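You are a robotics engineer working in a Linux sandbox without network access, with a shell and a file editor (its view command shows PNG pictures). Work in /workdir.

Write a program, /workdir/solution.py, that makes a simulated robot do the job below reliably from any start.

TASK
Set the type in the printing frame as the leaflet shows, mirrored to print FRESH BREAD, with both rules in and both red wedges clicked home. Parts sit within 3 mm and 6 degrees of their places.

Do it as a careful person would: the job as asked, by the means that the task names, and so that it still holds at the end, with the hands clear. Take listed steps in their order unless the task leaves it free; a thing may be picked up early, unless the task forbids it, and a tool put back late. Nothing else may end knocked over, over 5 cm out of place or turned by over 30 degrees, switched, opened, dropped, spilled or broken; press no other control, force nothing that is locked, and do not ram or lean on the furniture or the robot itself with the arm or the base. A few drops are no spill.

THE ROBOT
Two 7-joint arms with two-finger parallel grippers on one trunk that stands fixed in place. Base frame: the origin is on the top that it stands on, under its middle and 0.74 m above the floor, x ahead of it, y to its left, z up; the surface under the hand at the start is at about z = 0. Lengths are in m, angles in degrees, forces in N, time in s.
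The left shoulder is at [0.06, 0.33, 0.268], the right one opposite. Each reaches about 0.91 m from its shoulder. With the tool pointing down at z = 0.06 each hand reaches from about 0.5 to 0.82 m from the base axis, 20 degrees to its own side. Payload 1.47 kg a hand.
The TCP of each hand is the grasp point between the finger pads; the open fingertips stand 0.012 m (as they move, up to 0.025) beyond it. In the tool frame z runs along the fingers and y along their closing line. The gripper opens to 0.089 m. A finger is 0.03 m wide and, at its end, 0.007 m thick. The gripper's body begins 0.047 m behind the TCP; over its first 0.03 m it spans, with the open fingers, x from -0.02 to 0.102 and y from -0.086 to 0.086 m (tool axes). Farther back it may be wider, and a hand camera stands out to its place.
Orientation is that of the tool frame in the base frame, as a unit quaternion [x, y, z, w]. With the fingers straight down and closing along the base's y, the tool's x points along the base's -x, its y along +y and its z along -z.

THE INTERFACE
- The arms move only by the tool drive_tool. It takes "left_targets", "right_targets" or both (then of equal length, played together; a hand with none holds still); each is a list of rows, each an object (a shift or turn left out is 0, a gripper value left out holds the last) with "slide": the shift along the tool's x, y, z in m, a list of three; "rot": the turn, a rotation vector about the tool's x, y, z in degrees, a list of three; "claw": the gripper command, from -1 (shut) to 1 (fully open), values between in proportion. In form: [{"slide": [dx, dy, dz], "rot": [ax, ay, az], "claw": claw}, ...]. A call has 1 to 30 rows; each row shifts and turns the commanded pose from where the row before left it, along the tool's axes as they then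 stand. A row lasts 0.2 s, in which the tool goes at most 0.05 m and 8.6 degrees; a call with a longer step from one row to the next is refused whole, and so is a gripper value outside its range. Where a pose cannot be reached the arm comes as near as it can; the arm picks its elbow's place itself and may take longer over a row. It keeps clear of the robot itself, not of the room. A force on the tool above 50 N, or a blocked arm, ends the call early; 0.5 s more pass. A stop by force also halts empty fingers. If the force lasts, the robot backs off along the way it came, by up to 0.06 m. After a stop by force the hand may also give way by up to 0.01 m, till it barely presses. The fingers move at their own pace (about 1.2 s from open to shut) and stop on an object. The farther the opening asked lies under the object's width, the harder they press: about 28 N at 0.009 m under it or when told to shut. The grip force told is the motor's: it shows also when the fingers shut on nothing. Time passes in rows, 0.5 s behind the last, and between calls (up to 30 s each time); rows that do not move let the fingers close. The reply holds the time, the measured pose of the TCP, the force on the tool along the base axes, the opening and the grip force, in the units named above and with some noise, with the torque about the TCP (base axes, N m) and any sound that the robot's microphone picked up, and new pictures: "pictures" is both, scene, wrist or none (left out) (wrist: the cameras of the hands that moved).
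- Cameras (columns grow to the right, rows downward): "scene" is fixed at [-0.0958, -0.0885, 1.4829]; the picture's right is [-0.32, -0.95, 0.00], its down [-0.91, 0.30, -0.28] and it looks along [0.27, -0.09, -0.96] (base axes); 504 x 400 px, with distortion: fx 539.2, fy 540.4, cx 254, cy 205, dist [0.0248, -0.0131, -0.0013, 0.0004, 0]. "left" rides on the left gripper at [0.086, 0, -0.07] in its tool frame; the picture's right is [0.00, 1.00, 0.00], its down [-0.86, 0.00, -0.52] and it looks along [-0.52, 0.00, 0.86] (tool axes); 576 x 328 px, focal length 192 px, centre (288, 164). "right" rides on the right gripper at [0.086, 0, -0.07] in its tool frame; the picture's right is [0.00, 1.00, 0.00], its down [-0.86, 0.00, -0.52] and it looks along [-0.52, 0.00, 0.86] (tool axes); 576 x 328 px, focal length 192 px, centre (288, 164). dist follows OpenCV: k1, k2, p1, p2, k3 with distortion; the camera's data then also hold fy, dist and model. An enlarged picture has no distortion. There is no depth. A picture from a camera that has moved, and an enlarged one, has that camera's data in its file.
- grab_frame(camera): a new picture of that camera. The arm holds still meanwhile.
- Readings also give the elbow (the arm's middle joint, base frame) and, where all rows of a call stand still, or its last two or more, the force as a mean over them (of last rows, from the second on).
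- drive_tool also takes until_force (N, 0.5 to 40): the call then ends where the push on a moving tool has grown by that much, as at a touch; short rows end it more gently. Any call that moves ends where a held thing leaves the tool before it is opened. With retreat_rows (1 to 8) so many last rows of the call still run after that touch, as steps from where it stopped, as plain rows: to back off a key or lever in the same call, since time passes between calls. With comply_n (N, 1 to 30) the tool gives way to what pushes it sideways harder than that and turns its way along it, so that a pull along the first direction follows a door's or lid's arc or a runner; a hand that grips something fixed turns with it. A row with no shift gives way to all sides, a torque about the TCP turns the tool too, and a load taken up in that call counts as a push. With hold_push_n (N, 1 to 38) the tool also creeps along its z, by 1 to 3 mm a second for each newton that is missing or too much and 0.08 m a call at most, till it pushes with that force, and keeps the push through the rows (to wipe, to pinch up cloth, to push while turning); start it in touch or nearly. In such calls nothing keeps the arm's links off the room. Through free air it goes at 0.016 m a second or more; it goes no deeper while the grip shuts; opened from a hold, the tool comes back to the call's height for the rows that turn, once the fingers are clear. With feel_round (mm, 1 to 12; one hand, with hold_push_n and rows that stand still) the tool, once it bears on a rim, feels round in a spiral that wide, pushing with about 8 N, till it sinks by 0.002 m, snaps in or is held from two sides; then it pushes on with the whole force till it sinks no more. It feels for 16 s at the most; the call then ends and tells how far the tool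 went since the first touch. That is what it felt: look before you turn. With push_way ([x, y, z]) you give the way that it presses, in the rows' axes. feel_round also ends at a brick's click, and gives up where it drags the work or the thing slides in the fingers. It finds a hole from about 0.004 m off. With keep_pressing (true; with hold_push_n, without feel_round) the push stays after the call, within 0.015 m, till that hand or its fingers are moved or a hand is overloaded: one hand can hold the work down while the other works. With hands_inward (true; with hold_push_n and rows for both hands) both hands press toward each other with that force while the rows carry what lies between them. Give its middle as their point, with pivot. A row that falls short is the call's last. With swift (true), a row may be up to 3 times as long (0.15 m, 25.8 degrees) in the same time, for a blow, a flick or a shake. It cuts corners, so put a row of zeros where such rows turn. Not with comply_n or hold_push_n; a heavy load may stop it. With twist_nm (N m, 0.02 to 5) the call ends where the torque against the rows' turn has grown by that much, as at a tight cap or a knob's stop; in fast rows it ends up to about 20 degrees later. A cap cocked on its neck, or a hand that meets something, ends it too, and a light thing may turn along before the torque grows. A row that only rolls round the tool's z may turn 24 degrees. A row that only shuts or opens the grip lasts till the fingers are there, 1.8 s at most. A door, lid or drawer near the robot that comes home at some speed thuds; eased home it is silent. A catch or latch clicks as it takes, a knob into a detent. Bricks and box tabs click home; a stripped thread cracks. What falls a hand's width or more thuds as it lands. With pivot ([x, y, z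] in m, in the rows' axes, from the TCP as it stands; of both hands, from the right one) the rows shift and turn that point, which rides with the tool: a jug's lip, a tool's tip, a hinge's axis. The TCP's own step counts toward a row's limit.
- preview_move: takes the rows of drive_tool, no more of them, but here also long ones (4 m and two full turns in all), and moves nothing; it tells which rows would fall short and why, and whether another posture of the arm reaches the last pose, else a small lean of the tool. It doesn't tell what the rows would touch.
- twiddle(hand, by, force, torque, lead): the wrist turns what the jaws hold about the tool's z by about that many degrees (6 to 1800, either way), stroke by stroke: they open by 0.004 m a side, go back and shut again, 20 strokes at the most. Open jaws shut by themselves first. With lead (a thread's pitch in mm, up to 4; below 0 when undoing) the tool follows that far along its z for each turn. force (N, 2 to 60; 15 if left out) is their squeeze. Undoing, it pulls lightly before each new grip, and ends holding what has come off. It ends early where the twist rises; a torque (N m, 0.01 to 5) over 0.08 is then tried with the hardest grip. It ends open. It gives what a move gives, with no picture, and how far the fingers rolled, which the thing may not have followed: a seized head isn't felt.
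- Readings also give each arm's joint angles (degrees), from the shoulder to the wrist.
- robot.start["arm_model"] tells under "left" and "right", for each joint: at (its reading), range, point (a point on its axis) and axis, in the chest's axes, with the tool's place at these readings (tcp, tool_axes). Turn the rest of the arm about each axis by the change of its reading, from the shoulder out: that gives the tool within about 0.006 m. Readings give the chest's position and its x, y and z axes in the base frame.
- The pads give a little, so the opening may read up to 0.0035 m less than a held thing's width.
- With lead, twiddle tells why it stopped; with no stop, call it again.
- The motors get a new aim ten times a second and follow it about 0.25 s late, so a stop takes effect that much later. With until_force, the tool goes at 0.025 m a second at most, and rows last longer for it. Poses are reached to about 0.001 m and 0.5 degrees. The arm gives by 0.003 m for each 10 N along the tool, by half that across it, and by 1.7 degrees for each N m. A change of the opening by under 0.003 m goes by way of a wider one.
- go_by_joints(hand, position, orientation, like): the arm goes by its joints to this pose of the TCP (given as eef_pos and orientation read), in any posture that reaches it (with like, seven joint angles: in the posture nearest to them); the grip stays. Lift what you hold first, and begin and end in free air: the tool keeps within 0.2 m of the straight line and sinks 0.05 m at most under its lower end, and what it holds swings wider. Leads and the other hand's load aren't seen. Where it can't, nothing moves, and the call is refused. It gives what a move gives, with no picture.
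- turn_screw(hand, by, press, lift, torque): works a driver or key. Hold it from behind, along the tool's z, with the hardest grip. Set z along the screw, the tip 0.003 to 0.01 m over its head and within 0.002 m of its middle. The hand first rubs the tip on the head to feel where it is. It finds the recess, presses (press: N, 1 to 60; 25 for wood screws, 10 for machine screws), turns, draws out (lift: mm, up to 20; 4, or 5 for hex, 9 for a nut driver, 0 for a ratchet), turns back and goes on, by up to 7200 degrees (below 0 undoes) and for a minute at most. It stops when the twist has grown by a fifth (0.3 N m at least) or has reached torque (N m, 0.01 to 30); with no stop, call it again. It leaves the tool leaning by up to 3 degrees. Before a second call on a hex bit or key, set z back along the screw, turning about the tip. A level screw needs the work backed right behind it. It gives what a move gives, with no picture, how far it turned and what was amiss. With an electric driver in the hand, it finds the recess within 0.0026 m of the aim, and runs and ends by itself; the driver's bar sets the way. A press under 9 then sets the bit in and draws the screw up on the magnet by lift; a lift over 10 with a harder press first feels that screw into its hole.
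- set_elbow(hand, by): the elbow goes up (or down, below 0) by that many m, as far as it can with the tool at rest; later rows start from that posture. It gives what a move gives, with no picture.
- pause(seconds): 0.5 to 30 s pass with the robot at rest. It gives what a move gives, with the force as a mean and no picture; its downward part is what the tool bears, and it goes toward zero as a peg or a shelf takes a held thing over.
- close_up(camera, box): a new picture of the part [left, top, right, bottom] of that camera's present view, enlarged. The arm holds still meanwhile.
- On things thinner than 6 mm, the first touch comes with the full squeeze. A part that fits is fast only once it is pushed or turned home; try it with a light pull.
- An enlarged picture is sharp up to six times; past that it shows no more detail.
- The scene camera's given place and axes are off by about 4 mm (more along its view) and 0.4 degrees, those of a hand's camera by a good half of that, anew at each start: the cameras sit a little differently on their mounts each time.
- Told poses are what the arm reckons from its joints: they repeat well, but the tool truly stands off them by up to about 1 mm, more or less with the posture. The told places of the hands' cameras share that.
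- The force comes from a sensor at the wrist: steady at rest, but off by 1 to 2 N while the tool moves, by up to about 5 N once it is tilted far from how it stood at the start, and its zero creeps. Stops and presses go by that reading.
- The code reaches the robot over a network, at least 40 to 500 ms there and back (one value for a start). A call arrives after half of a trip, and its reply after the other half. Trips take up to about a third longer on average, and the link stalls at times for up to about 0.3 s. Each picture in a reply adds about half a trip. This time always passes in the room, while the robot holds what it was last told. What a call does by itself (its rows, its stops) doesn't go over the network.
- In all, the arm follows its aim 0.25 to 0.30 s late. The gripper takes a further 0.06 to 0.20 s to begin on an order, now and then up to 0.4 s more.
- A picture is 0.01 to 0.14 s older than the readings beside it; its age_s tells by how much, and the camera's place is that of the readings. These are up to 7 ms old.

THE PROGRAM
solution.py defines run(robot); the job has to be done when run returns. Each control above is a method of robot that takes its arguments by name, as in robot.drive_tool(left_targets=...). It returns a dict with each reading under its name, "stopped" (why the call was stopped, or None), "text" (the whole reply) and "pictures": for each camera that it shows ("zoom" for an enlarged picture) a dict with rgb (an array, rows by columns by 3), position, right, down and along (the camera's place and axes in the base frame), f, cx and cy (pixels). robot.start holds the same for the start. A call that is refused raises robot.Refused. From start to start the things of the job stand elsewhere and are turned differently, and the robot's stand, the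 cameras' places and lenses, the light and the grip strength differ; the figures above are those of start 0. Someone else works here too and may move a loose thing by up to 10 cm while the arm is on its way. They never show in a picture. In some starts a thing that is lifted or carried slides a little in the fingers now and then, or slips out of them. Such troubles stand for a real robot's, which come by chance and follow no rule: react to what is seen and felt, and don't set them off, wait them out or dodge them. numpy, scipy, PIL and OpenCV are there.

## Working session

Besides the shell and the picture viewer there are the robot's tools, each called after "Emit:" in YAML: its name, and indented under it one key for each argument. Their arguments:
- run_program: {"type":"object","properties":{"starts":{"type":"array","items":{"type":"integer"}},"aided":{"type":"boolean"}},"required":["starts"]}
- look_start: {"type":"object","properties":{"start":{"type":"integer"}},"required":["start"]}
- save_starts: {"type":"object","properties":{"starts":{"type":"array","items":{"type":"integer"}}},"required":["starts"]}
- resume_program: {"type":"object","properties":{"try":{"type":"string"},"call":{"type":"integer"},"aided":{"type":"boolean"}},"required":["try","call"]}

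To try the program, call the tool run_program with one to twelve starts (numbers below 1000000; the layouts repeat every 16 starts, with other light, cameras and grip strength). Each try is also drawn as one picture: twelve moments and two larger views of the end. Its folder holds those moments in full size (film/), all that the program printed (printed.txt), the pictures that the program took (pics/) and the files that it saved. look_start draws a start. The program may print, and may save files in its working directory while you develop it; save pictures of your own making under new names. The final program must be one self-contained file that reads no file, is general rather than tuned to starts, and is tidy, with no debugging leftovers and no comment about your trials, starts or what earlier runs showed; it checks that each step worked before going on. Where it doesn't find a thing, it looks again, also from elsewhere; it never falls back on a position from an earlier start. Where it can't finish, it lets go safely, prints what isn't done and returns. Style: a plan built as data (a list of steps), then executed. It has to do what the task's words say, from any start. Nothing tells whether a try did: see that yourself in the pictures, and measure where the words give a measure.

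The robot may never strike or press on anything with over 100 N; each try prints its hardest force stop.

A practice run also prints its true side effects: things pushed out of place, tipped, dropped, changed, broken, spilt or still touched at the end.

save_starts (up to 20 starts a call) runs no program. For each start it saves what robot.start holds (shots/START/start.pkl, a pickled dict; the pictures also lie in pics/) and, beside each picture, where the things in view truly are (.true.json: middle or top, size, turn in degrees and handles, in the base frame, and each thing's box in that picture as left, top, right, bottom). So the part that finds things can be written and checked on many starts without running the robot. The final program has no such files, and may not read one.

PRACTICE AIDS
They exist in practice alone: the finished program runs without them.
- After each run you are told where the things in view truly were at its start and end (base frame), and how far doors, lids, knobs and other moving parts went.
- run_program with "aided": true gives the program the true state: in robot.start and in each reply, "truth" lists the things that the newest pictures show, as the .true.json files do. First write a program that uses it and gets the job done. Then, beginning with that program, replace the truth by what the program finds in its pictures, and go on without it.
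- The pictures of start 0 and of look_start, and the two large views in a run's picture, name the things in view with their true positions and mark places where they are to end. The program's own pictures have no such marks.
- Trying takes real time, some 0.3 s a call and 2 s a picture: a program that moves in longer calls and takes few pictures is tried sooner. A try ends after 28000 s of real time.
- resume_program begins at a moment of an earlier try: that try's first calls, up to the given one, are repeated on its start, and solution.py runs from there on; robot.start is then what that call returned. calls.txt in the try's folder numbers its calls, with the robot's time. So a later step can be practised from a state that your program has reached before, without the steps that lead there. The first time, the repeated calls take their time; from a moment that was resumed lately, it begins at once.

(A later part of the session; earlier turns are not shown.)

```bash
cd /workdir/dev && cat p3_vision.py
```

```text
# ---------------------------------------------------------------- pictures


class View:
    """A picture with its camera, and the boxes that stand between the camera and the table."""

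    def __init__(self, picture, mount=np.eye(4), screens=()):
        self.rgb = np.asarray(picture['rgb'], np.float32)
        self.told = np.eye(4)
        axes = np.column_stack([picture[name] for name in ('right', 'down', 'along')])
        self.told[:3, :3] = Rotation.from_matrix(axes).as_matrix()
        self.told[:3, 3] = picture['position']
        self.camera = self.told @ mount
        self.f = picture['f']
        self.centre = np.array([picture['cx'], picture['cy']]) - 0.5
        self.screens = list(screens)

    @property
    def eye(self):
        return self.camera[:3, 3]

    def project(self, points, camera=None):
        camera = self.camera if camera is None else camera
        local = (np.asarray(points, float) - camera[:3, 3]) @ camera[:3, :3]
        return self.centre + self.f * local[..., :2] / np.maximum(local[..., 2:], 1e-3)

    def sees(self, points, others=(), margin=0.001):
        points = np.atleast_2d(points)
        pixels = self.project(points)
        inside = ((pixels > 2) & (pixels < np.array(self.rgb.shape[1::-1]) - 3)).all(1)
        return inside & ~hidden(self.eye, points, self.screens + list(others), margin)

    def pixel_size(self, point):
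        return float(np.linalg.norm(point - self.eye)) / self.f

    def sample(self, image, pixels):
        pixels = pixels.astype(np.float32)
        return cv2.remap(image, pixels[..., 0], pixels[..., 1], cv2.INTER_LINEAR,
                         borderMode=cv2.BORDER_REPLICATE)

    def flatten(self, pose, half, step):
        """The colours on the xy plane of a pose (rows along its y), and the points they stand for."""
        xs, ys = (np.arange(-round(h / step), round(h / step) + 1) * step for h in half)
        points = carry(pose, np.stack(np.broadcast_arrays(xs[None], ys[:, None], 0.0), -1))
        blur = max(0.3, 0.4 * step / self.pixel_size(pose[:3, 3]))
        return self.sample(cv2.GaussianBlur(self.rgb, (0, 0), blur), self.project(points)), points


def warmth(rgb):
    return (rgb[..., 0] - rgb[..., 2]) / (rgb[..., 0] + rgb[..., 2] + 30)


def redness(rgb):
    red, green, blue = np.moveaxis(np.log(rgb + 10), -1, 0)
    return red - green - np.maximum(green - blue, 0)


def yellowness(rgb):
    red, green, blue = np.moveaxis(np.log(rgb + 10), -1, 0)
    return green - blue - 2 * np.abs(red - green)


# ---------------------------------------------------------------- fitting outlines


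@dataclass
class Edges:
    """Points on a model's edges. A mix of the colours falls across each, going `outward`."""
    points: np.ndarray
    ways: np.ndarray
    outward: np.ndarray
    mix: np.ndarray

    def __getitem__(self, keep):
        return Edges(self.points[keep], self.ways[keep], self.outward[keep], self.mix[keep])

    def __add__(self, other):
        return Edges(*(np.vstack([a, b]) for a, b in zip(vars(self).values(), vars(other).values())))


def edges_of(points, ways, outward, mix):
    return Edges(points, ways, outward, np.tile(np.array(mix, float), (len(points), 1)))


WOOD_MIX, RED_MIX, GREY_MIX, YELLOW_MIX = (1, 0, -0.5), (0.7, -1.4, 0.7), (0.33, 0.34, 0.33), (0.2, 0.2, -0.3)


@lru_cache(None)
def ink_loops(kind):
    if kind == 'rule':
        return [centred(*STRIPE)]
    return [np.array([pair.split(',') for pair in loop.split()], float) * 1e-4
            for loop in GLYPHS[kind].split('|')]


@lru_cache(None)
def ink_map(kind):
    image = np.zeros((240, 900), np.uint8)
    cv2.fillPoly(image, [np.round((loop / 2e-4 + [450, 120]) * 16).astype(np.int32)
                         for loop in ink_loops(kind)], 1, shift=4)
    return image


def inked(kind, points):
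    columns = np.clip(np.round(points[..., 0] / 2e-4 + 450).astype(int), 0, 899)
    rows = np.clip(np.round(points[..., 1] / 2e-4 + 120).astype(int), 0, 239)
    return ink_map(kind)[rows, columns] > 0


def at_height(eye, points, z):
    """Where the rays from the eye through the points cross the height z."""
    return eye + (points - eye) * ((z - eye[2]) / (points[..., 2:] - eye[2]))


def behind_ink(kind, eye, points):
    """Whether the rays from the eye through these points meet the raised ink."""
    return np.any([inked(kind, at_height(eye, points, SIZES[kind][2] + z)) for z in np.linspace(0, RELIEF, 3)], 0)


def shows_wood(kind, eye, points):
    """Whether the rays from the eye through these points end on the bare top of the body."""
    width, depth, height = SIZES[kind]
    on_top = (np.abs(at_height(eye, points, height)[..., :2]) < [width / 2, depth / 2]).all(-1)
    return on_top & ~behind_ink(kind, eye, points)


def silhouette(tips, eye, mix):
    """The outline of the convex body with these corners, as seen from the eye."""
    middle = tips.mean(0)
    ahead = unit(middle - eye)
    across = unit(np.cross(ahead, [0.3, 0.5, 0.1]))
    flat = (tips - eye) @ np.array([across, np.cross(ahead, across)]).T / ((tips - eye) @ ahead)[:, None]
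    hull = tips[cv2.convexHull(flat.astype(np.float32), returnPoints=False)[:, 0]]
    points, ways = [], []
    for a, b in zip(hull, np.roll(hull, -1, 0)):
        count = min(40, int(np.linalg.norm(np.cross(b - a, ahead)) / 0.0015))
        points += [a + (b - a) * (i + 1) / (count + 1) for i in range(count)]
        ways += [unit(b - a)] * count
    points, ways = np.array(points), np.array(ways)
    outward = unit(np.cross(ways, points - eye))
    outward *= np.sign(((points - middle) * outward).sum(1))[:, None]
    return edges_of(points, ways, outward, mix)


@lru_cache(None)
def body_corners(kind):
    width, depth, height = SIZES[kind]
    if kind == 'wedge':
        section = [(WEDGE_FOOT[0], 0), (width, WEDGE_FOOT[1]), (width, height - BEVEL), (width - 2 * BEVEL, height)]
    else:
        section = [(width, 0), (width, height)]
    return np.array([[sx * w / 2, sy * depth / 2, z] for w, z in section for sx in (-1, 1) for sy in (-1, 1)])


@lru_cache(None)
def ink_outline(kind):
    return along_loops(ink_loops(kind), SIZES[kind][2], 0.003 if kind == 'rule' else 0.0018)


def type_edges(kind, eye):
    """The border of the wood of a letter or rule, as seen from the eye."""
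    points, ways, normals = ink_outline(kind)
    turned_away = ((eye - points) * normals).sum(1) < 0
    ink = edges_of(points + np.outer(turned_away, [0, 0, RELIEF]), ways, -normals, WOOD_MIX)
    body = silhouette(body_corners(kind), eye, WOOD_MIX)
    return (ink[shows_wood(kind, eye, ink.points - 0.0004 * ink.outward)
                & shows_wood(kind, eye, ink.points - 0.001 * ink.outward)]
            + body[~behind_ink(kind, eye, body.points) & ~behind_ink(kind, eye, body.points - 0.0007 * body.outward)])


def wedge_edges(kind, eye):
    return silhouette(body_corners(kind), eye, RED_MIX)


@lru_cache(None)
def frame_outlines():
    width, depth, top = FRAME_SIZE
    pockets = [rectangle(*pocket)[::-1] for pocket in POCKETS.values()]
    return (edges_of(*along_loops(pockets, top, 0.003), GREY_MIX),
            edges_of(*along_loops([centred(width, depth)[::-1]], top - FRAME_BEVEL[1], 0.003), GREY_MIX),
            edges_of(*along_loops([rectangle(*FRAME_MARK)], top, 0.002), YELLOW_MIX))


def frame_edges(_, eye):
    """The rims of the pockets, the outer rim where the table shows beyond it, and the yellow mark."""
    rims, outer, mark = frame_outlines()
    rim_slope, outer_slope = (((eye - e.points) * e.outward).sum(1) / (eye[2] - FRAME_SIZE[2]) for e in (rims, outer))
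    tops, walls = rims[rim_slope < 0.08], rims[rim_slope > 0.2]
    tops.points -= FRAME_BEVEL[0] * tops.outward
    walls.points[:, 2] -= FRAME_BEVEL[1]
    return tops + walls + outer[(outer_slope > 0.1) & (outer_slope < 1.3)] + mark


def visible_edges(view, kind, pose, others=()):
    model = {'wedge': wedge_edges, 'frame': frame_edges}.get(kind, type_edges)
    edges = model(kind, carry(inverse(pose), view.eye))
    return edges[view.sees(carry(pose, edges.points), others, 0.002 if kind == 'frame' else -0.0005)]


def trace(view, edges, pose, reach):
    """Looks across each edge for its step: the pixels found, their normals and the steps' heights."""
    pixels = view.project(carry(pose, edges.points))
    ways = unit(view.project(carry(pose, edges.points + 1e-4 * edges.ways)) - pixels)
    beyond = view.project(carry(pose, edges.points + 1e-4 * edges.outward)) - pixels
    normals = ways[:, ::-1] * [1, -1]
    normals *= np.sign((normals * beyond).sum(1) + 1e-12)[:, None]
    size = view.pixel_size(pose[:3, 3])
    span = max(2.0, reach / size)
    across = np.arange(-np.ceil(span) - 2, np.ceil(span) + 2.1, 0.5)
    lengthwise = np.linspace(-1, 1, 5) * max(1.0, 0.0006 / size)
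    grid = (pixels[:, None, None] + across[:, None, None] * normals[:, None, None]
            + lengthwise[:, None] * ways[:, None, None])
    colours = view.sample(view.rgb, grid.reshape(len(pixels), -1, 2)).reshape(*grid.shape[:3], 3).mean(2)
    profiles = cv2.GaussianBlur((colours * edges.mix[:, None]).sum(2), (7, 1), 1.0)
    falls, across = profiles[:, :-4] - profiles[:, 4:], across[2:-2]
    peaks = (falls[:, 1:-1] >= falls[:, :-2]) & (falls[:, 1:-1] >= falls[:, 2:])
    best = 1 + (peaks * falls[:, 1:-1] * np.exp(-0.5 * (across[1:-1] / span) ** 2)).argmax(1)
    low, top, high = (falls[np.arange(len(best)), best + i] for i in (-1, 0, 1))
    fine = np.clip(0.5 * (high - low) / np.maximum(2 * top - low - high, 1e-6), -1, 1)
    return pixels + (across[best] + 0.5 * fine)[:, None] * normals, normals, top


def fit(view, kind, guess, freedom, reaches=(0.003, 0.002, 0.001, 0.0007), others=(), start=None):
    """Moves a model from its guess until its edges lie on the picture's.

    freedom tells how far the guess may be off: three shifts and three turns along its own axes.
    Returns the pose, and the share of its edges that the picture bears out, in their weaker direction.
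    """
    spread = np.r_[freedom[:3], np.radians(freedom[3:]), 0.0001]
    state = np.r_[np.zeros(6) if start is None else offset_of(inverse(guess) @ start), 0.0]
    support = 0.0
    for reach in reaches:
        pose = guess @ nudge(state)
        edges = visible_edges(view, kind, pose, others)
        if len(edges.points) < 16:
            return pose, 0.0
        found, normals, heights = trace(view, edges, pose, reach)
        size = view.pixel_size(pose[:3, 3])
        trust = np.clip(heights / 8, 0, 1)

        def misses(s):
            pixels = view.project(carry(guess @ nudge(s), edges.points))
            return ((pixels - found) * normals).sum(1) * size + s[6]

        for _ in range(4):
            miss = misses(state)
            slopes = np.column_stack([(misses(state + d) - miss) / 1e-6 for d in np.eye(7) * 1e-6])
            weights = trust / (1 + (miss / max(0.3 * reach, 0.4 * size)) ** 2) / max(0.0003, size) ** 2
            normal = slopes.T @ (slopes * weights[:, None]) + np.diag(spread ** -2)
            state = state - np.linalg.solve(normal, slopes.T @ (weights * miss) + state / spread ** 2)
        borne_out = (np.abs(misses(state)) < max(0.0005, 0.8 * size)) & (heights > 3)
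        level = np.abs(edges.ways[:, 0]) > 0.7
        support = min(float(borne_out[group].mean()) for group in (level, ~level) if group.sum() >= 8)
    return guess @ nudge(state), support


def likeness(view, kind, pose):
    """How well the colours on top of a letter or rule agree with its ink, from -1 to 1."""
    width, depth, height = SIZES[kind]
    rgb, points = view.flatten(pose @ pose_of((0, 0, height)), (width / 2 - 0.001, depth / 2 - 0.001), 0.0005)
    seen = view.sees(points.reshape(-1, 3), margin=-0.0005)
    wood = shows_wood(kind, carry(inverse(pose), view.eye), carry(inverse(pose), points))
    wood = cv2.GaussianBlur(wood.astype(np.float32), (0, 0), 1.0).ravel()[seen]
    if seen.mean() < 0.6 or wood.std() < 0.05:
        return 0.0
    return float(np.nan_to_num(np.corrcoef(wood, (rgb[..., 0] - 0.7 * rgb[..., 2]).ravel()[seen])[0, 1]))


# ---------------------------------------------------------------- finding things

RESTING = (0.01, 0.01, 0.004, 4, 4, 10)


@lru_cache(None)
def templates(step):
    """Small top views of every letter and of a stretch of rule, all the way round."""
    side = int(0.05 / step) | 1
    ticks = (np.arange(4 * side) - (4 * side - 1) / 2) * step / 4
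    plane = np.stack(np.broadcast_arrays(ticks[None], ticks[:, None], 0.0), -1)
    names, masks, shades = [], [], []
    for kind in [*GLYPHS, 'rule']:
        half = np.minimum(np.array(SIZES[kind][:2]) / 2, 0.024)
        for yaw in np.arange(0, 180, step * 2500) if kind == 'rule' else np.arange(0, 360, step * 5000):
            points = carry(pose_of(yaw=-yaw), plane)
            mask, wood = (cv2.resize(layer.astype(np.float32), (side, side), interpolation=cv2.INTER_AREA)
                          for layer in ((np.abs(points[..., :2]) < half).all(-1), ~inked(kind, points)))
            shade = wood - np.average(wood, weights=mask)
            names.append((kind, yaw))
            masks.append(mask.ravel() / mask.sum())
            shades.append((mask * shade).ravel() / np.sqrt(mask.sum() * (mask * shade ** 2).sum()))
    return side, names, np.array(masks).T, np.array(shades).T


def correlate(rgb, wanted, step):
    """How well each template fits at each wanted pixel of a top view."""
    side, _, masks, shades = templates(step)
    padded = np.pad(warmth(rgb), side // 2, mode='edge')
    patches = np.lib.stride_tricks.sliding_window_view(padded, (side, side))[wanted].reshape(-1, side * side)
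    return patches @ shades / np.sqrt(np.maximum(patches ** 2 @ masks - (patches @ masks) ** 2, 0) + 0.03 ** 2)


def match_type(view, spot, reach=0.015):
    """The likeliest letters or rule near a spot, as (score, kind, pose), best first."""
    step = 0.0015
    rgb, points = view.flatten(pose_of((*spot[:2], 0.0235)), (reach + 0.026,) * 2, step)
    wanted = np.linalg.norm(points[..., :2] - spot[:2], axis=-1) < reach
    scores = correlate(rgb, wanted, step)
    best = {}
    for index in np.argsort(-scores.max(0))[:60]:
        kind, yaw = templates(step)[1][index]
        x, y, _ = points[wanted][scores[:, index].argmax()]
        best.setdefault(kind, (float(scores[:, index].max()), kind, pose_of((x, y, 0.002), yaw)))
    return list(best.values())


def read_letter(view, matches):
    """Fits the best matches both ways up; returns the best (likeness, kind, pose, support)."""
    readings = []
    for score, kind, guess in matches[:3]:
        if kind != 'rule' and score > max(0.4, matches[0][0] - 0.15):
            for flip in (0, 180) if kind in 'SH' else (0,):
                pose, support = fit(view, kind, guess @ pose_of(yaw=flip), RESTING)
                readings.append((likeness(view, kind, pose), kind, pose, support))
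    return max(readings, key=lambda reading: reading[0], default=(0.0, None, None, 0.0))


def blobs(mask, points, least, step):
    """The level rectangles round the patches of a mask, as (middle, length, width, yaw), largest first."""
    count, labels, stats, _ = cv2.connectedComponentsWithStats(mask.astype(np.uint8))
    result = []
    for label in 1 + np.argsort(-stats[1:, cv2.CC_STAT_AREA]):
        if stats[label, cv2.CC_STAT_AREA] * step ** 2 >= least:
            middle, (a, b), yaw = cv2.minAreaRect(points[labels == label][:, :2].astype(np.float32) * 1000)
            result.append((np.array(middle) / 1000, max(a, b) / 1000, min(a, b) / 1000, yaw + 90 * (b > a)))
    return result


def top_view(view, middle, half, step, z):
    """The picture laid flat at a height: colours, their places, and which of them are in sight."""
    rgb, points = view.flatten(pose_of((middle[0], middle[1], z)), half, step)
    return rgb, points, view.sees(points.reshape(-1, 3), margin=0.002).reshape(points.shape[:2])


def spots_in(view, middle, half):
    """Places that look like a wedge ('wedge') or like a letter or rule ('type'), the clearest first."""
    step = 0.0025
    rgb, points, seen = top_view(view, middle, np.add(half, 0.03), step, 0.0235)
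    warm = warmth(rgb)
    busy = cv2.blur(np.abs(warm - cv2.blur(warm, (5, 5))), (7, 7)) > 0.01
    wanted = busy & (cv2.erode(seen.astype(np.uint8), np.ones((11, 11), np.uint8), borderValue=0) > 0)
    scores = np.zeros(wanted.shape, np.float32)
    scores[wanted] = correlate(rgb, wanted, step).max(1, initial=0)
    peaks = (scores >= cv2.dilate(scores, np.ones((15, 15), np.uint8))) & (scores > 0.55)
    return ([('wedge', blob[0]) for blob in blobs((redness(rgb) > 0.36) & seen, points, 4e-4, step)]
            + [('type', point[:2]) for point in points[peaks][np.argsort(-scores[peaks])]])


def read_wedge(view, spot):
    """The wedge near a spot, as (pose, support), or None."""
    step = 0.0007
    rgb, points, seen = top_view(view, spot, (0.06, 0.06), step, 0.015)
    patches = [blob for blob in blobs((redness(rgb) > 0.36) & seen, points, 4e-4, step)
               if distance(blob[0], spot) < 0.025 and blob[1] < 0.075]
    if not patches:
        return None
    middle, _, _, yaw = patches[0]
    fits = [fit(view, 'wedge', pose_of((*middle, 0.002), yaw + turn), (0.01, 0.01, 0.003, 2, 2, 30),
                (0.008, 0.005, 0.003, 0.002, 0.001)) for turn in range(0, 180, 30)]
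    return max(fits, key=lambda result: result[1])


def read_rule(view, stretch):
    """Follows a stretch of rule to both its ends; returns (likeness, pose, support)."""
    length, width, height = SIZES['rule']
    step = 0.001
    rgb, points = view.flatten(stretch @ pose_of((0, 0, height + 0.002)), (length + 0.01, 0.025), step)
    seen = view.sees(points.reshape(-1, 3)).reshape(points.shape[:2])
    shade = rgb[..., 0] - 0.7 * rgb[..., 2]
    best = (-np.inf, stretch)
    for yaw in np.arange(-5, 5.1, 1.0):
        turn = cv2.getRotationMatrix2D((shade.shape[1] // 2, shade.shape[0] // 2), yaw, 1)
        image, known = (cv2.warpAffine(a, turn, shade.shape[::-1]) for a in (shade, seen.astype(np.float32)))
        sides = np.roll(image, 4, 0), np.roll(image, -4, 0)
        stripe = np.clip(np.maximum(*sides) * 0.3 + np.minimum(*sides) * 0.7 - image, -10, 25) * known
        sums = cv2.blur(stripe, (int(STRIPE[0] / step), 1), borderType=cv2.BORDER_CONSTANT)
        row, column = np.unravel_index(sums[18:-18].argmax(), sums[18:-18].shape)
        if sums[row + 18, column] > best[0]:
            shift = (np.array([column, row + 18]) - np.array(shade.shape[::-1]) // 2) * step
            best = (sums[row + 18, column], stretch @ pose_of(yaw=yaw) @ pose_of((*shift, 0)))
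    pose, support = fit(view, 'rule', best[1], (0.01, 0.01, 0.004, 2, 3, 5))
    return likeness(view, 'rule', pose), pose, support


def marks_in(view):
    """Yellow patches of about the size of the frame's mark."""
    step = 0.001
    rgb, points, seen = top_view(view, view.eye, (0.4, 0.4), step, FRAME_SIZE[2])
    return [(middle, yaw) for middle, length, width, yaw in blobs((yellowness(rgb) > 0.4) & seen, points, 1.2e-4, step)
            if 0.03 < length < 0.052 and width < 0.018]


def read_frame(view, middle, yaw):
    """The frame that a yellow mark belongs to, as (pose, support)."""
    behind = pose_of((0, -np.mean(FRAME_MARK[2:]), 0))
    fits = [fit(view, 'frame', pose_of((*middle, 0), yaw + turn) @ behind, (0.01, 0.01, 0.003, 0.3, 0.3, 5),
                (0.006, 0.005, 0.003, 0.002, 0.001)) for turn in (-3, 3, 177, 183)]
    return max(fits, key=lambda result: result[1])


def read_leaflet(view, frame):
    """The middle of the leaflet's foot, where pale paper meets the table behind the frame."""
    step, best = 0.002, (-np.inf, None)
    for yaw in np.arange(-12, 12.1, 1.5):
        area = frame @ pose_of((0, 0.26, 0), yaw)
        rgb, points = view.flatten(area, (0.36, 0.12), step)
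        seen = view.sees(points.reshape(-1, 3)).reshape(points.shape[:2])
        pale = np.log(rgb[..., 0] + 10) - 2 * np.maximum(warmth(rgb) - 0.2, 0)
        rise = np.clip(pale[4:] - pale[:-4], -0.25, 0.25) - 0.1
        sums = cv2.blur(rise * (seen[4:] & seen[:-4]), (int(LEAFLET[0] / step), 3), borderType=cv2.BORDER_CONSTANT)
        row, column = np.unravel_index(sums.argmax(), sums.shape)
        if sums[row, column] > best[0]:
            best = (float(sums[row, column]), pose_of((*points[row + 2, column, :2], 0), yaw_of(area)))
    return best
```

```bash
cd /workdir/dev && cat p4_arm.py p5_table.py
```

```text
# ---------------------------------------------------------------- the arms

DOWN = np.diag([-1.0, 1.0, -1.0, 1.0])      # the tool pointing down, closing along y
WIDEST = 0.0888
BEARING, RADIUS, HEIGHT, TWIST = range(4)   # the first entries of a stance; three of lean follow


class Trouble(Exception):
    """Something did not go as it should."""


def gap_between(a, b):
    """How far two poses lie apart, in m and in degrees."""
    step = offset_of(inverse(a) @ b)
    return float(np.linalg.norm(step[:3])), float(np.degrees(np.linalg.norm(step[3:])))


def rows_along(poses, stride, turn=8.0):
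    """The rows of drive_tool that lead straight from each pose to the next."""
    rows = []
    for a, b in zip(poses, poses[1:]):
        length, angle = gap_between(a, b)
        count = int(max(1, np.ceil(length / stride), np.ceil(angle / turn)))
        between = [nudge(offset_of(inverse(a) @ b) * i / count) for i in range(count + 1)]
        steps = [offset_of(inverse(p) @ q) for p, q in zip(between, between[1:])]
        rows += [{'slide': step[:3].tolist(), 'rot': np.degrees(step[3:]).tolist()} for step in steps]
    return rows


class Arm:
    """One arm with its readings, its moves and its camera."""

    def __init__(self, robot, side):
        self.robot, self.side = robot, side
        self.sign = 1 if side == 'left' else -1
        self.shoulder = np.array(robot.start['arm_model'][side]['point'][0][:2])
        self.clicked = False        # whether a click was heard since this was last cleared
        self.note(robot.start)
        self.plain = robot.start['pictures'][side]
        self.camera = inverse(self.tool) @ View(self.plain).told
        self.size = np.array(self.plain['rgb'].shape[1::-1])
        self.mount = np.eye(4)      # how the camera sits off its told place
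        self.load = None            # the part in the fingers, with its pose in the tool frame

    def note(self, reply):
        self.reply = reply
        self.tool = pose_of(reply[self.side + '_eef_pos'])
        self.tool[:3, :3] = Rotation.from_quat(reply[self.side + '_orientation']).as_matrix()
        self.opening = reply[self.side + '_grip_width']
        self.clicked |= any(line.startswith('heard') and ('snap' in line or 'click' in line)
                            for line in reply.get('text', '').splitlines())
        self.roll = self.sign * reply[self.side + '_joint angles'][6]

    def stance(self, tool=None):
        """A tool pose as bearing and radius from the shoulder, height, twist against the bearing, and lean."""
        near = self.roll if tool is None else 0.0
        tool = self.tool if tool is None else tool
        x, y = tool[:2, 3] - self.shoulder
        bearing, yaw = np.degrees(np.arctan2(y, x)), yaw_of(tool)
        lean = offset_of(inverse(pose_of(yaw=yaw) @ DOWN) @ tool)[3:]
        return np.r_[bearing, np.hypot(x, y), tool[2, 3], near + wrap(yaw - bearing - 180 - near), np.degrees(lean)]

    def tool_at(self, stance):
        bearing, radius, height, twist, *lean = stance
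        spot = carry(pose_of((*self.shoulder, height), bearing), (radius, 0, 0))
        return pose_of(spot, bearing + 180 + twist) @ DOWN @ nudge(np.r_[0, 0, 0, np.radians(lean)])

    def swing(self, stances, stride=0.04, turn=7.5):
        """The tool poses on the way through some stances, the first left out."""
        poses = []
        for a, b in zip(stances, stances[1:]):
            change = b - a
            length = np.linalg.norm([np.radians(change[BEARING]) * max(a[RADIUS], b[RADIUS]), *change[1:3]])
            angle = np.linalg.norm([change[BEARING] + change[TWIST], *change[4:]])
            count = int(np.ceil(max(length / stride, angle / turn, abs(change[TWIST]) / (1.5 * turn))))
            poses += [self.tool_at(a + change * (i + 1) / count) for i in range(count)]
        return poses

    def drive(self, rows, **options):
        """Plays rows; tells whether they ran to their end."""
        for first in range(0, len(rows), 30):
            self.note(self.robot.drive_tool(**{self.side + '_targets': rows[first:first + 30]}, **options))
            if self.reply['stopped']:
                return False
        return True

    def follow(self, poses, stride=0.048, **options):
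        return self.drive(rows_along([self.tool, *poses], stride), **options)

    def rise(self, height):
        self.follow([shifted(self.tool, (0, 0, height))], 0.008)

    def settle(self, tool, slack=(0.001, 0.001, 0.001, 0.6), tries=3):
        """Works off what the joints' play leaves of the way to a pose, along the tool's x, y, z and in turn."""
        limits = np.r_[slack[:3], np.radians([0.6, 0.6, slack[3]])]
        for _ in range(tries):
            error = offset_of(inverse(self.tool) @ tool)
            if (np.abs(error) <= limits).all():
                break
            self.follow([self.tool @ nudge(np.where(np.abs(error) > 0.6 * limits, 0.7 * error, 0))], 0.004)

    def reaches(self, poses):
        """Whether the arm could go through these poses from where it is."""
        keep = np.unique(np.linspace(0, len(poses) - 1, 30).round().astype(int))
        rows = rows_along([self.tool] + [poses[i] for i in keep], 4.0, 180.0)
        try:
            return 'short' not in self.robot.preview_move(**{self.side + '_targets': rows})['text']
        except self.robot.Refused:
            return False

    def open_to(self, opening):
        self.drive([{'claw': float(np.clip(2 * opening / WIDEST - 1, -1, 1))}])

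    def boxes(self, tool, opening):
        """The room that the gripper, its load and the forearm take."""
        wrist = carry(tool, (0, 0, -0.25))
        x, y = self.shoulder - wrist[:2]
        forearm = box(pose_of(wrist, np.degrees(np.arctan2(y, x))), (-0.04, -0.06, -0.045), (0.3, 0.06, 0.05))
        load = [part_box(self.load.kind, tool @ self.load.pose)] if self.load else []
        return gripper_boxes(tool, opening) + load, forearm

    def outlook(self, screens=()):
        """The camera's present view, for working out where things will show."""
        view = View(self.plain, screens=gripper_boxes(self.tool, self.opening)[:-1] + list(screens))
        view.camera = self.tool @ self.camera @ self.mount
        return view

    def enlarge(self, window, screens=()):
        reply = self.robot.close_up(camera=self.side, box=[int(round(edge)) for edge in window])
        return View(reply['pictures']['zoom'], self.mount, self.outlook(screens).screens)

    def look(self, points, screens=()):
        """An enlarged picture of the part of the camera's view that holds these points."""
        pixels = np.clip(self.outlook().project(points), 0, self.size)
        span = self.size * np.clip((np.ptp(pixels, axis=0) / self.size).max(), 1 / 6, 1)
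        low = np.clip((pixels.min(0) + pixels.max(0) - span) / 2, 0, self.size - span)
        return self.enlarge(np.r_[low, low + span], screens)


# ---------------------------------------------------------------- the table


@dataclass(eq=False)
class Part:
    kind: str
    pose: np.ndarray

    @property
    def box(self):
        return part_box(self.kind, self.pose)


@dataclass(frozen=True)
class Place:
    """Where a part belongs: its pocket, and how far to the right of the frame's middle."""
    kind: str
    pocket: str
    x: float

    def __str__(self):
        return f'the {self.kind} in the {self.pocket.replace("rule", "slot")}'

    def pose(self, frame):
        return frame @ pose_of((self.x, np.mean(POCKETS[self.pocket][2:]), FRAME_FLOOR))


def column(middle, radius, low, high):
    """Boxes that make up a round column."""
    half = np.array([0.95, 0.39]) * radius
    return [box(pose_of((*middle, 0), yaw), (*-half, low), (*half, high)) for yaw in (0, 45, 90, 135)]


def around(spot, reach, height=0.03):
    return corners(box(pose_of((spot[0], spot[1], 0)), (-reach, -reach, 0), (reach, reach, height)))


class Table:
    """What is known of the things on the table."""

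    def __init__(self, shoulders):
        self.frame = self.leaflet = None
        self.loose, self.set = [], {}
        self.views = []
        self.stands = column((0, 0), 0.05, 0, 0.06) + [box(np.eye(4), (-0.11, -0.03, 0.06), (0.07, 0.03, 0.11))]
        for shoulder in shoulders:
            self.stands += column(shoulder, 0.065, 0, 0.33)

    def tall(self):
        return self.stands + ([] if self.leaflet is None else [leaflet_box(self.leaflet)])

    def low(self, but=None):
        parts = [part.box for part in (*self.loose, *self.set.values()) if part is not but]
        return parts + ([] if self.frame is None else [frame_box(self.frame)])

    def note(self, kind, pose):
        """Enters a part that was seen, in place of what was thought to lie there."""
        if any(distance(part.pose, pose) < 0.008 for part in self.set.values()):
            return None
        part = Part(kind, pose)
        self.loose = [other for other in self.loose if clearance([other.box], [part.box]) > -0.004] + [part]
        return part

    def lying(self, kind):
        return [part for part in self.loose if part.kind == kind]

    def known_at(self, spot):
        point = box(pose_of((spot[0], spot[1], 0)), (0, 0, 0), (0, 0, 0.04))
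        return clearance([point], [part.box for part in (*self.loose, *self.set.values())]) < 0

    def bare(self, pose, half):
        """Whether the latest picture that shows this patch of the table shows nothing on it."""
        for view in self.views[::-1]:
            if view.sees(carry(pose, np.c_[centred(*(2 * np.array(half))), np.zeros(4)])).all():
                rgb, points = view.flatten(pose, half, 0.002)
                if view.sees(points.reshape(-1, 3)).all():
                    shade = cv2.GaussianBlur(np.log(rgb + 10), (0, 0), 1.0)
                    steps = max(np.abs(shade[3:] - shade[:-3]).max(), np.abs(shade[:, 3:] - shade[:, :-3]).max())
                    return steps < 0.12
        return False


def calibrate(sightings, frame):
    """How a camera sits on its mount and where the frame stands, from (told camera, frame as seen) pairs."""
    def poses(state):
        return nudge(state[:6]), frame @ nudge(np.r_[state[6:8], 0, 0, 0, state[8]])

    def misses(state):
        mount, pose = poses(state)
        errors = [offset_of(inverse(pose) @ told @ mount @ seen) / [5e-4, 5e-4, 3e-4, 0.004, 0.004, 0.001]
                  for told, seen in sightings]
        return np.concatenate([*errors, state[:3] / 0.0025, state[3:6] / 0.004])

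    return poses(least_squares(misses, np.zeros(9), x_scale=1e-3, loss='soft_l1', f_scale=2).x)
```

```bash
cd /workdir/dev && cat p6_job.py
```

```text
# ---------------------------------------------------------------- the job

HIGH = 0.32         # a height of the TCP that clears everything
HOVER = 0.045       # how far short of a grasp the hand stops to look
CARRY = 0.045       # the height of a carried part's foot
SPARE = 0.011       # how much wider than a part the fingers open
PARK = (55, 0.36, HIGH)

# Where the hands look from: bearing toward their own side, radius and height.
LOOKOUTS = [(-50, 0.38, HIGH), (0, 0.36, HIGH), (50, 0.36, HIGH), (-25, 0.26, HIGH), (25, 0.26, HIGH),
            (-70, 0.28, HIGH), (80, 0.30, HIGH), (-25, 0.48, HIGH), (25, 0.48, HIGH)]


def behind(tool, height):
    """The tool drawn back along the fingers until it stands that much higher."""
    return tool @ pose_of((0, 0, height / tool[2, 2]))


def raised(pose, height):
    return shifted(pose, (0, 0, height))


def levelled(pose):
    """The pose of a part, without a tilt too small to be told from none."""
    return pose if tilt_of(pose) > 3.5 else pose_of(pose[:3, 3], yaw_of(pose))


@dataclass(frozen=True)
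class Hold:
    """A way to grip a part: the tool's turn against it, and its lean about the closing line."""
    kind: str
    turn: int
    pitch: int

    @property
    def width(self):
        return SIZES[self.kind][1 if self.turn % 180 == 0 else 0]

    @property
    def tool(self):
        """The tool's pose in the part's frame. The fingers keep clear of the neighbour on its right."""
        width, _, height = SIZES[self.kind]
        aside = min(0.0, width / 2 - 0.0165) if self.turn % 180 == 0 else 0.0
        tip = height - 0.007 + 0.006 * abs(np.sin(np.radians(self.pitch)))
        return (pose_of((aside, 0, tip), self.turn) @ DOWN @ pose_of(pitch=self.pitch)
                @ pose_of((0, 0, -fingertip(self.width))))


class Job:
    def __init__(self, robot):
        self.arms = [Arm(robot, side) for side in ('left', 'right')]
        self.table = Table([arm.shoulder for arm in self.arms])

    # ------------------------------------------------------------ getting about

    def room(self, arm, tools, opening, but=None):
        """The least gap that the arm leaves to the things about it, in any of these tool poses."""
        hands, forearms = zip(*(arm.boxes(tool, opening) for tool in tools))
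        leaflet = [] if self.table.leaflet is None else [leaflet_box(self.table.leaflet)]
        return min(clearance(sum(hands, []), self.table.tall() + self.table.low(but)), clearance(forearms, leaflet))

    def route(self, arm, tool, beyond=()):
        """Tool poses that lead clear of everything to a pose, from which the arm also reaches those beyond."""
        start, goal = arm.stance(), arm.stance(tool)
        needed = min(0.015, self.room(arm, [arm.tool, tool], arm.opening) - 0.002)
        ways = [[start, goal]] if self.table.leaflet is not None else []
        level = [max(start[HEIGHT], goal[HEIGHT])] if ways else []
        for height, radius in product(level + [HIGH], (None, 0.36, 0.26)):
            ways.append([start] + [np.r_[end[BEARING], radius or end[RADIUS], height, end[TWIST:]]
                                   for end in (start, goal)] + [goal])
        for stances in ways:
            poses = arm.swing(stances) or [tool]
            if self.room(arm, poses, arm.opening) >= needed and arm.reaches([*poses, *beyond]):
                return poses
        return None

    def travel(self, arm, tool):
        self.make_way(arm)
        poses = self.route(arm, tool)
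        if poses is None:
            raise Trouble(f'the {arm.side} hand finds no clear way')
        ran = arm.follow(poses)
        self.check_load(arm)
        if not ran or gap_between(arm.tool, tool)[0] > 0.01:
            raise Trouble(f'the {arm.side} hand was stopped on its way')

    def lookout(self, arm, bearing, radius, height):
        return arm.tool_at([arm.sign * bearing, radius, height, 0, 0, 15, 0])

    def park(self, arm):
        if distance(arm.tool, self.lookout(arm, *PARK)) > 0.02:
            poses = self.route(arm, self.lookout(arm, *PARK))
            if poses is None or not arm.follow(poses):
                raise Trouble(f'the {arm.side} hand cannot get out of the way')

    def make_way(self, arm):
        """Parks the other arm."""
        self.park(self.arms[arm is self.arms[0]])

    def clear_hands(self):
        for arm in sorted(self.arms, key=lambda arm: -arm.sign * arm.tool[1, 3]):
            self.park(arm)

    # ------------------------------------------------------------ finding things

    def find_frame(self):
        """Finds the frame by its yellow mark, and the leaflet behind it."""
        frames, views = [], []
        for lookout in LOOKOUTS:
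            for arm in self.arms:
                self.travel(arm, self.lookout(arm, *lookout))
                views.append(arm.enlarge(np.r_[0, 0, arm.size], self.table.tall()))
                frames += [read_frame(views[-1], *mark) for mark in marks_in(views[-1])]
            pose, support = max(frames, key=lambda reading: reading[1], default=(None, 0.0))
            if support > 0.6:
                self.table.frame = pose_of((*pose[:2, 3], 0), yaw_of(pose))
                score, foot = max((read_leaflet(view, self.table.frame) for view in views), key=lambda r: r[0])
                if score > 0.05:
                    self.table.leaflet = foot
                    return
        raise Trouble('the frame or the leaflet is nowhere to be seen')

    def calibrate(self, arm):
        """Learns how the hand's camera sits, by looking at the frame from all sides."""
        frame, sightings = self.table.frame, []
        tools = []
        for turn in (0, 90, 180, 270):
            options = []
            for pitch, height in product((0, 20), (0.22, 0.26, 0.32)):
                tool = pose_of(yaw=yaw_of(frame) + turn) @ DOWN @ pose_of(pitch=pitch)
                camera = tool @ arm.camera
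                ray = camera[:3, 2] - 0.12 * camera[:3, 1]
                tool[:3, 3] = frame[:3, 3] + ray * (height / ray[2]) - camera[:3, 3]
                if self.room(arm, [tool], arm.opening) > 0.02:
                    options.append((self.strain(arm, tool, arm.opening) + 10 * height, tool))
            tools += [tool for cost, tool in sorted(options, key=lambda option: option[0])[:1] if cost < np.inf]
        for tool in sorted(tools, key=lambda tool: arm.stance(tool)[TWIST]):
            self.make_way(arm)
            if self.route(arm, tool) is None:
                continue
            self.travel(arm, tool)
            view = arm.look(corners(frame_box(frame)), self.table.tall())
            fits = [fit(view, 'frame', frame @ pose_of((x, 0, 0)), (0.01, 0.01, 0.005, 0.5, 0.5, 2),
                        (0.006, 0.004, 0.002, 0.001, 0.001)) for x in (-0.006, 0, 0.006)]
            pose, support = max(fits, key=lambda result: result[1])
            if support > 0.55:
                sightings.append((view.told, inverse(view.camera) @ pose))
        if not sightings:
            raise Trouble(f'the {arm.side} camera gets no good look at the frame')
        arm.mount, self.table.frame = calibrate(sightings, frame)

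    def identify(self, arm, sort, spot):
        """Takes a close look at a spot, and enters the part that lies there."""
        screens = self.table.tall()
        view = arm.look(around(spot, 0.04), screens)
        if sort == 'wedge':
            pose, support = read_wedge(view, spot) or (None, 0.0)
            return self.table.note('wedge', pose) if support > 0.55 else None
        matches = match_type(view, spot)
        like, kind, pose, support = read_letter(view, matches)
        stretch = next((pose for score, kind, pose in matches[:2] if kind == 'rule' and score > 0.5), None)
        if like < 0.8 and stretch is not None:
            view = arm.look(corners(box(stretch, (-0.16, -0.02, 0), (0.16, 0.02, 0.03))), screens)
            kind, (like, pose, support) = 'rule', read_rule(view, stretch)
        return self.table.note(kind, pose) if like > 0.8 and support > 0.4 else None

    def scan(self, arm, cells, found):
        """Looks over the cells of the table that are in sight, window by window; returns the others."""
        view = arm.outlook(self.table.tall())
        patches = cells[:, None] + np.c_[centred(0.056, 0.056), np.zeros(4)]
        pixels = view.project(patches)
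        usable = (view.sees(patches.reshape(-1, 3)).reshape(-1, 4).all(1)
                  & (np.linalg.norm(cells[:, :2] - view.eye[:2], axis=1) < 1.1 * view.eye[2]))
        span = arm.size * np.clip(0.14 / view.eye[2], 1 / 3, 1)
        lows = np.array(list(product(np.linspace(0, 1, 13), repeat=2))) * (arm.size - span)
        within = usable & ((pixels.min(1) > lows[:, None]) & (pixels.max(1) < lows[:, None] + span)).all(2)
        unseen = np.ones(len(cells), bool)
        while not found() and (within & unseen).sum(1).max() >= min(6, 1 + unseen.sum() // 60):
            best = (within & unseen).sum(1).argmax()
            view = arm.enlarge(np.r_[lows[best], lows[best] + span], self.table.tall())
            self.table.views.append(view)
            low, high = cells[within[best], :2].min(0), cells[within[best], :2].max(0)
            for sort, spot in spots_in(view, (low + high) / 2, (high - low) / 2 + 0.02)[:8]:
                if not self.table.known_at(spot):
                    self.identify(arm, sort, spot)
            unseen &= ~within[best]
        return cells[unseen]

    def search(self, found, near=None):
        """Looks from one place after another until found() holds, first about the spot near."""
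        grid = np.array(list(product(np.arange(0, 0.7, 0.025), np.arange(-0.85, 0.86, 0.025), [0.022])))
        reach = np.min([np.linalg.norm(grid[:, :2] - arm.shoulder, axis=1) for arm in self.arms], 0)
        grid = grid[(reach > 0.09) & (reach < 0.62)]
        areas = [grid, grid] if near is None else [grid[np.linalg.norm(grid[:, :2] - near, axis=1) < 0.15], grid]
        for number, cells in enumerate(areas):
            stops = [(arm, self.lookout(arm, bearing + 10 * number, radius, height))
                     for bearing, radius, height in LOOKOUTS for arm in self.arms]
            if near is not None:
                stops.sort(key=lambda stop: distance(stop[1], near))
            else:
                stops[:6] = sorted(stops[:6], key=lambda stop: -stop[0].tool[1, 3] * stop[0].sign, reverse=True)
            for arm, tool in stops:
                if found():
                    return
                if len(cells) and np.linalg.norm(cells[:, :2] - tool[:2, 3], axis=1).min() < 0.3:
                    self.make_way(arm)
                    if self.route(arm, tool) is not None:
                        self.travel(arm, tool)
                        arm.open_to(WIDEST)
                        cells = self.scan(arm, cells, found)

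    def find_parts(self, kinds):
        def missing():
            return [kind for kind in sorted(set(kinds)) if len(self.table.lying(kind)) < kinds.count(kind)]

        self.search(lambda: not missing())
        if missing():
            raise Trouble('not found: ' + ', '.join(missing()))

    # ------------------------------------------------------------ choosing a way

    def strain(self, arm, tool, opening, but=None):
        """How awkward a tool pose is for the arm; infinite where it is out of the question."""
        stance, wrist = arm.stance(tool), distance(carry(tool, (0, 0, -0.25)), arm.shoulder)
        across = -arm.sign * stance[BEARING]
        if (abs(stance[TWIST]) > 165 or not 0.175 < wrist < 0.71 or (across > 76 and wrist > 0.42)
                or self.room(arm, [tool], opening, but) < -0.0005):
            return np.inf
        tight = 0.02 - clearance(gripper_boxes(tool, opening), self.table.tall())
        return ((stance[TWIST] / 150) ** 2 + np.linalg.norm(stance[4:]) / 8 + 100 * max(0, tight)
                + 40 * max(0, 0.22 - wrist) + 20 * max(0, wrist - 0.62) + max(0, across - 68) / 4)

    def grasps(self, part, turns, pitches):
        """The ways to grip a part, as (strain, arm, hold, the part's pose as it is taken)."""
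        result = []
        for spin in (0, 180) if part.kind in ('rule', 'wedge') else (0,):
            pose = levelled(part.pose) @ pose_of(yaw=spin)
            for arm, turn, pitch in product(self.arms, turns, pitches):
                hold = Hold(part.kind, turn, pitch)
                if hold.width < 0.06:
                    result.append((self.strain(arm, pose @ hold.tool, hold.width + SPARE, part), arm, hold, pose))
        return [grasp for grasp in result if grasp[0] < np.inf]

    def moves(self, part, grasps, goal):
        """The grasps that can also put the part at the goal, the easiest first."""
        options = [(strain + self.strain(arm, goal @ hold.tool, hold.width + 0.006, part), arm, hold, pose)
                   for strain, arm, hold, pose in grasps]
        return sorted((option for option in options if option[0] < np.inf), key=lambda option: option[0])

    def doable(self, moves, goal):
        """The first of the moves that the arm agrees to, as (arm, hold, the part's pose), or None."""
        for _, arm, hold, pose in moves[:6]:
            self.make_way(arm)
            if all(self.route(arm, behind(tool, HOVER), [tool]) for tool in (pose @ hold.tool, goal @ hold.tool)):
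                return arm, hold, pose
        return None

    def resting_places(self, part, goal):
        """Bare spots, the nearest first, with a turn from which the part goes to the goal with ease."""
        spots = sorted(product(np.arange(0.14, 0.5, 0.03), np.arange(-0.54, 0.55, 0.03)),
                       key=lambda spot: distance(spot, part.pose) + distance(spot, goal))
        half = np.array(SIZES[part.kind][:2]) / 2 + 0.015
        for spot in spots:
            for yaw in range(0, 360, 45):
                rest = Part(part.kind, pose_of((*spot, 0), yaw))
                if (clearance([rest.box], self.table.tall() + self.table.low(part)) > 0.025
                        and self.table.bare(rest.pose, half)):
                    onward = self.moves(rest, self.grasps(rest, (0, 180), (0,)), goal)
                    if onward and onward[0][0] < 2.5:
                        yield rest.pose

    # ------------------------------------------------------------ handling

    def check_load(self, arm):
        if arm.load and arm.opening < min(SIZES[arm.load.kind][:2]) - 0.006:
            kind, arm.load = arm.load.kind, None
            raise Trouble(f'the {kind} slipped out of the fingers', arm.tool[:2, 3])

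    def pick(self, arm, part, hold, pose):
        """Looks at the part once more from close by, grips it and lifts it."""
        arm.open_to(hold.width + SPARE)
        self.travel(arm, behind(pose @ hold.tool, HOVER))
        self.table.loose.remove(part)
        if part.kind == 'rule':
            view = arm.look(corners(part.box))
            like, seen, support = read_rule(view, pose)
            part = self.table.note('rule', seen) if like > 0.7 and support > 0.4 else None
        else:
            part = self.identify(arm, 'wedge' if part.kind == 'wedge' else 'type', pose[:2, 3])
        if part is None or part.kind != hold.kind:
            raise Trouble(f'the {hold.kind} is no longer where it was', pose[:2, 3])
        seen = levelled(part.pose)
        if part.kind in ('rule', 'wedge') and gap_between(seen, pose)[1] > 90:
            seen = seen @ pose_of(yaw=180)
        tool = seen @ hold.tool
        if gap_between(seen, pose)[1] > 20 or self.strain(arm, tool, hold.width + SPARE, part) == np.inf:
            raise Trouble(f'the {hold.kind} lies otherwise than it did')
        arm.follow([behind(tool, HOVER - 0.01), behind(tool, 0.018)], 0.01)
        arm.settle(behind(tool, 0.018))
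        arm.follow([tool], 0.003, until_force=6)
        if gap_between(arm.tool, tool)[0] < 0.003:
            arm.open_to(0)
            if abs(arm.opening - hold.width + 0.001) < 0.003:
                self.table.loose.remove(part)
                arm.load = Part(part.kind, inverse(hold.tool))
                arm.follow([behind(tool, max(CARRY - seen[2, 3], 0.03))], 0.012)
                return self.check_load(arm)
            arm.open_to(hold.width + SPARE)
        arm.follow([behind(tool, HOVER)], 0.012)
        raise Trouble(f'the fingers missed the {hold.kind}')

    def let_go(self, arm, spare):
        """Opens the fingers a little and draws them back; returns the part where it is thought to be."""
        part = Part(arm.load.kind, arm.tool @ arm.load.pose)
        arm.load = None
        arm.open_to(arm.opening + 0.001 + spare)
        arm.rise(HOVER)
        return part

    def put_down(self, arm, rest):
        tool = rest @ inverse(arm.load.pose)
        self.travel(arm, raised(tool, CARRY))
        arm.follow([raised(tool, 0.016)], 0.01)
        arm.follow([raised(tool, -0.004)], 0.002, until_force=4)
        self.check_load(arm)
        part = self.let_go(arm, SPARE)
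        self.table.note(part.kind, part.pose)

    def sight_frame(self, arm, place):
        """The frame as the hand's camera sees it about a place."""
        frame, load = self.table.frame, arm.load and [part_box(arm.load.kind, arm.tool @ arm.load.pose)]
        reach = max(0.07, SIZES[place.kind][0] / 2 + 0.03)
        area = box(frame, (max(place.x - reach, -0.11), -0.095, 0.019), (min(place.x + reach, 0.11), 0.095, 0.019))
        view = arm.look(corners(area), self.table.tall())
        others = [part.box for part in (*self.table.loose, *self.table.set.values())] + (load or [])
        pose, support = fit(view, 'frame', frame, (0.0015, 0.0015, 0.0007, 0.15, 0.15, 0.3),
                            (0.003, 0.002, 0.001, 0.001), others)
        return pose

    def sight_load(self, arm):
        """Sees how the part sits in the fingers."""
        kind, guess = arm.load.kind, arm.tool @ arm.load.pose
        view = arm.look(corners((arm.load.box[0], arm.load.box[1] + 0.005)) @ arm.tool[:3, :3].T + arm.tool[:3, 3])
        pose, support = fit(view, kind, guess, (0.004, 0.001, 0.002, 0.7, 3, 0.7))
        if support < 0.45:
            raise Trouble(f'the {kind} does not sit in the fingers as it should')
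        arm.load.pose = inverse(arm.tool) @ pose

    def enter(self, arm, place):
        """Lowers the held part into the mouth of its pocket; returns the tool's pose with the part seated."""
        aside = pose_of((-0.0035 if place.kind in GLYPHS else 0.0, 0, 0))
        slack, force = ((0.0004, 0.0004, 0.001, 0.25), 4) if place.kind == 'rule' else ((0.001, 0.0005, 0.001, 0.8), 8)
        for _ in range(3):
            self.sight_load(arm)
            seat = place.pose(self.sight_frame(arm, place))
            entry = seat @ aside @ inverse(arm.load.pose)
            arm.follow([raised(entry, 0.028)], 0.005)
            arm.settle(raised(entry, 0.028))
            arm.follow([raised(entry, 0.015)], 0.004, until_force=6)
            arm.settle(raised(entry, 0.014), slack, 6)
            arm.follow([raised(arm.tool, entry[2, 3] + 0.003 - arm.tool[2, 3])], 0.0012, until_force=force)
            self.check_load(arm)
            if arm.tool[2, 3] - entry[2, 3] > 0.007:
                arm.drive([{}] * 3, hold_push_n=8, feel_round=2.5, push_way=(-arm.tool[2, :3]).tolist())
                self.check_load(arm)
            if arm.tool[2, 3] - entry[2, 3] < 0.007:
                return seat
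            arm.rise(0.024)
        raise Trouble(f'{place} does not go in')

    def press_home(self, arm):
        """Presses a wedge down until it clicks; where no click is heard, tries it with a light pull."""
        for force in (20, 35):
            if not arm.clicked:
                arm.follow([raised(arm.tool, -0.02)], 0.001, until_force=force)
        if not arm.clicked and arm.follow([raised(arm.tool, 0.007)], 0.001, until_force=5):
            arm.rise(0.03)
            raise Trouble('the wedge does not click home')

    def insert(self, arm, place):
        """Sets the held part in its pocket: a letter next to its neighbour, a wedge clicked home."""
        self.travel(arm, raised(place.pose(self.table.frame), CARRY - FRAME_FLOOR) @ inverse(arm.load.pose))
        arm.clicked = False
        seat = self.enter(arm, place)
        if place.kind in GLYPHS:
            x, _, z = carry(inverse(seat), (arm.tool @ arm.load.pose)[:3, 3])
            arm.follow([raised(arm.tool, 0.003 - z)] if z < 0.0015 else [], 0.002)
            arm.follow([shifted(arm.tool, seat[:3, 0] * (0.0003 - x))], 0.001, until_force=5)
        if not arm.clicked:
            arm.follow([raised(arm.tool, -0.008)], 0.0012, until_force=4)
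        if place.kind == 'wedge':
            self.press_home(arm)
        return self.let_go(arm, 0.006)

    def misfit(self, arm, place, guess):
        """Looks at a part in the frame; returns its pose and what is wrong with it, if anything."""
        frame = self.sight_frame(arm, place)
        others = [part.box for other, part in self.table.set.items() if other != place] + [frame_box(frame)]
        middle, half = part_box(place.kind, guess)
        view = arm.look(corners((middle, half + 0.006)))
        pose, support = max((fit(view, place.kind, guess @ pose_of((x, 0, 0)), (0.003, 0.002, 0.002, 2, 2, 3),
                                 others=others) for x in (0, -0.003, 0.003)), key=lambda result: result[1])
        off, turn = gap_between(place.pose(frame), pose)
        wrong = 'is not to be seen' if support < 0.4 else 'sits badly' if off > 0.002 or turn > 4 else None
        return pose, wrong

    def set_part(self, place):
        """Brings a part to its place, by way of a resting place where no one grip will do."""
        near, trouble = None, None
        for _ in range(8):
            try:
                self.search(lambda: self.table.lying(place.kind), near)
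                if self.bring(place):
                    return
            except Trouble as error:
                trouble, near = error.args[0], (error.args[1:] or [None])[0]
                print(f'{place}: {trouble}')
                self.unload()
        raise Trouble(trouble or f'no way to bring {place}')

    def bring(self, place):
        """Moves a part of the right kind one leg on; tells whether it now sits in its place."""
        goal = place.pose(self.table.frame)
        parts = self.table.lying(place.kind)
        if not parts:
            raise Trouble(f'no {place.kind} is to be seen')
        options = [(part, self.moves(part, self.grasps(part, (0, 180), (0, -12, 12)), goal)) for part in parts]
        for part, moves in sorted(options, key=lambda option: option[1][0][0] if option[1] else np.inf):
            move = self.doable(moves, goal)
            if move:
                arm = move[0]
                self.pick(arm, part, *move[1:])
                self.table.set[place] = part = self.insert(arm, place)
                part.pose, wrong = self.misfit(arm, place, part.pose)
                if wrong:
                    self.table.loose.append(self.table.set.pop(place))
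                    raise Trouble(f'it {wrong}', part.pose[:2, 3])
                return True
        for part in parts:
            grasps = self.grasps(part, (0, 90, 180, 270), (0, -12, 12, -24, 24))
            for rest in islice(self.resting_places(part, goal), 40 if grasps else 0):
                move = self.doable(self.moves(part, grasps, rest), rest)
                if move:
                    self.pick(move[0], part, *move[1:])
                    self.put_down(move[0], rest)
                    return False
        raise Trouble(f'the {place.kind} is out of reach')

    def unload(self):
        """Puts down whatever a hand still holds, on the nearest bare spot."""
        for arm in self.arms:
            if arm.load:
                part = Part(arm.load.kind, arm.tool @ arm.load.pose)
                for rest in islice(self.resting_places(part, part.pose), 40):
                    tool = rest @ inverse(arm.load.pose)
                    if self.strain(arm, tool, arm.opening) < np.inf:
                        self.put_down(arm, rest)
                        break
```

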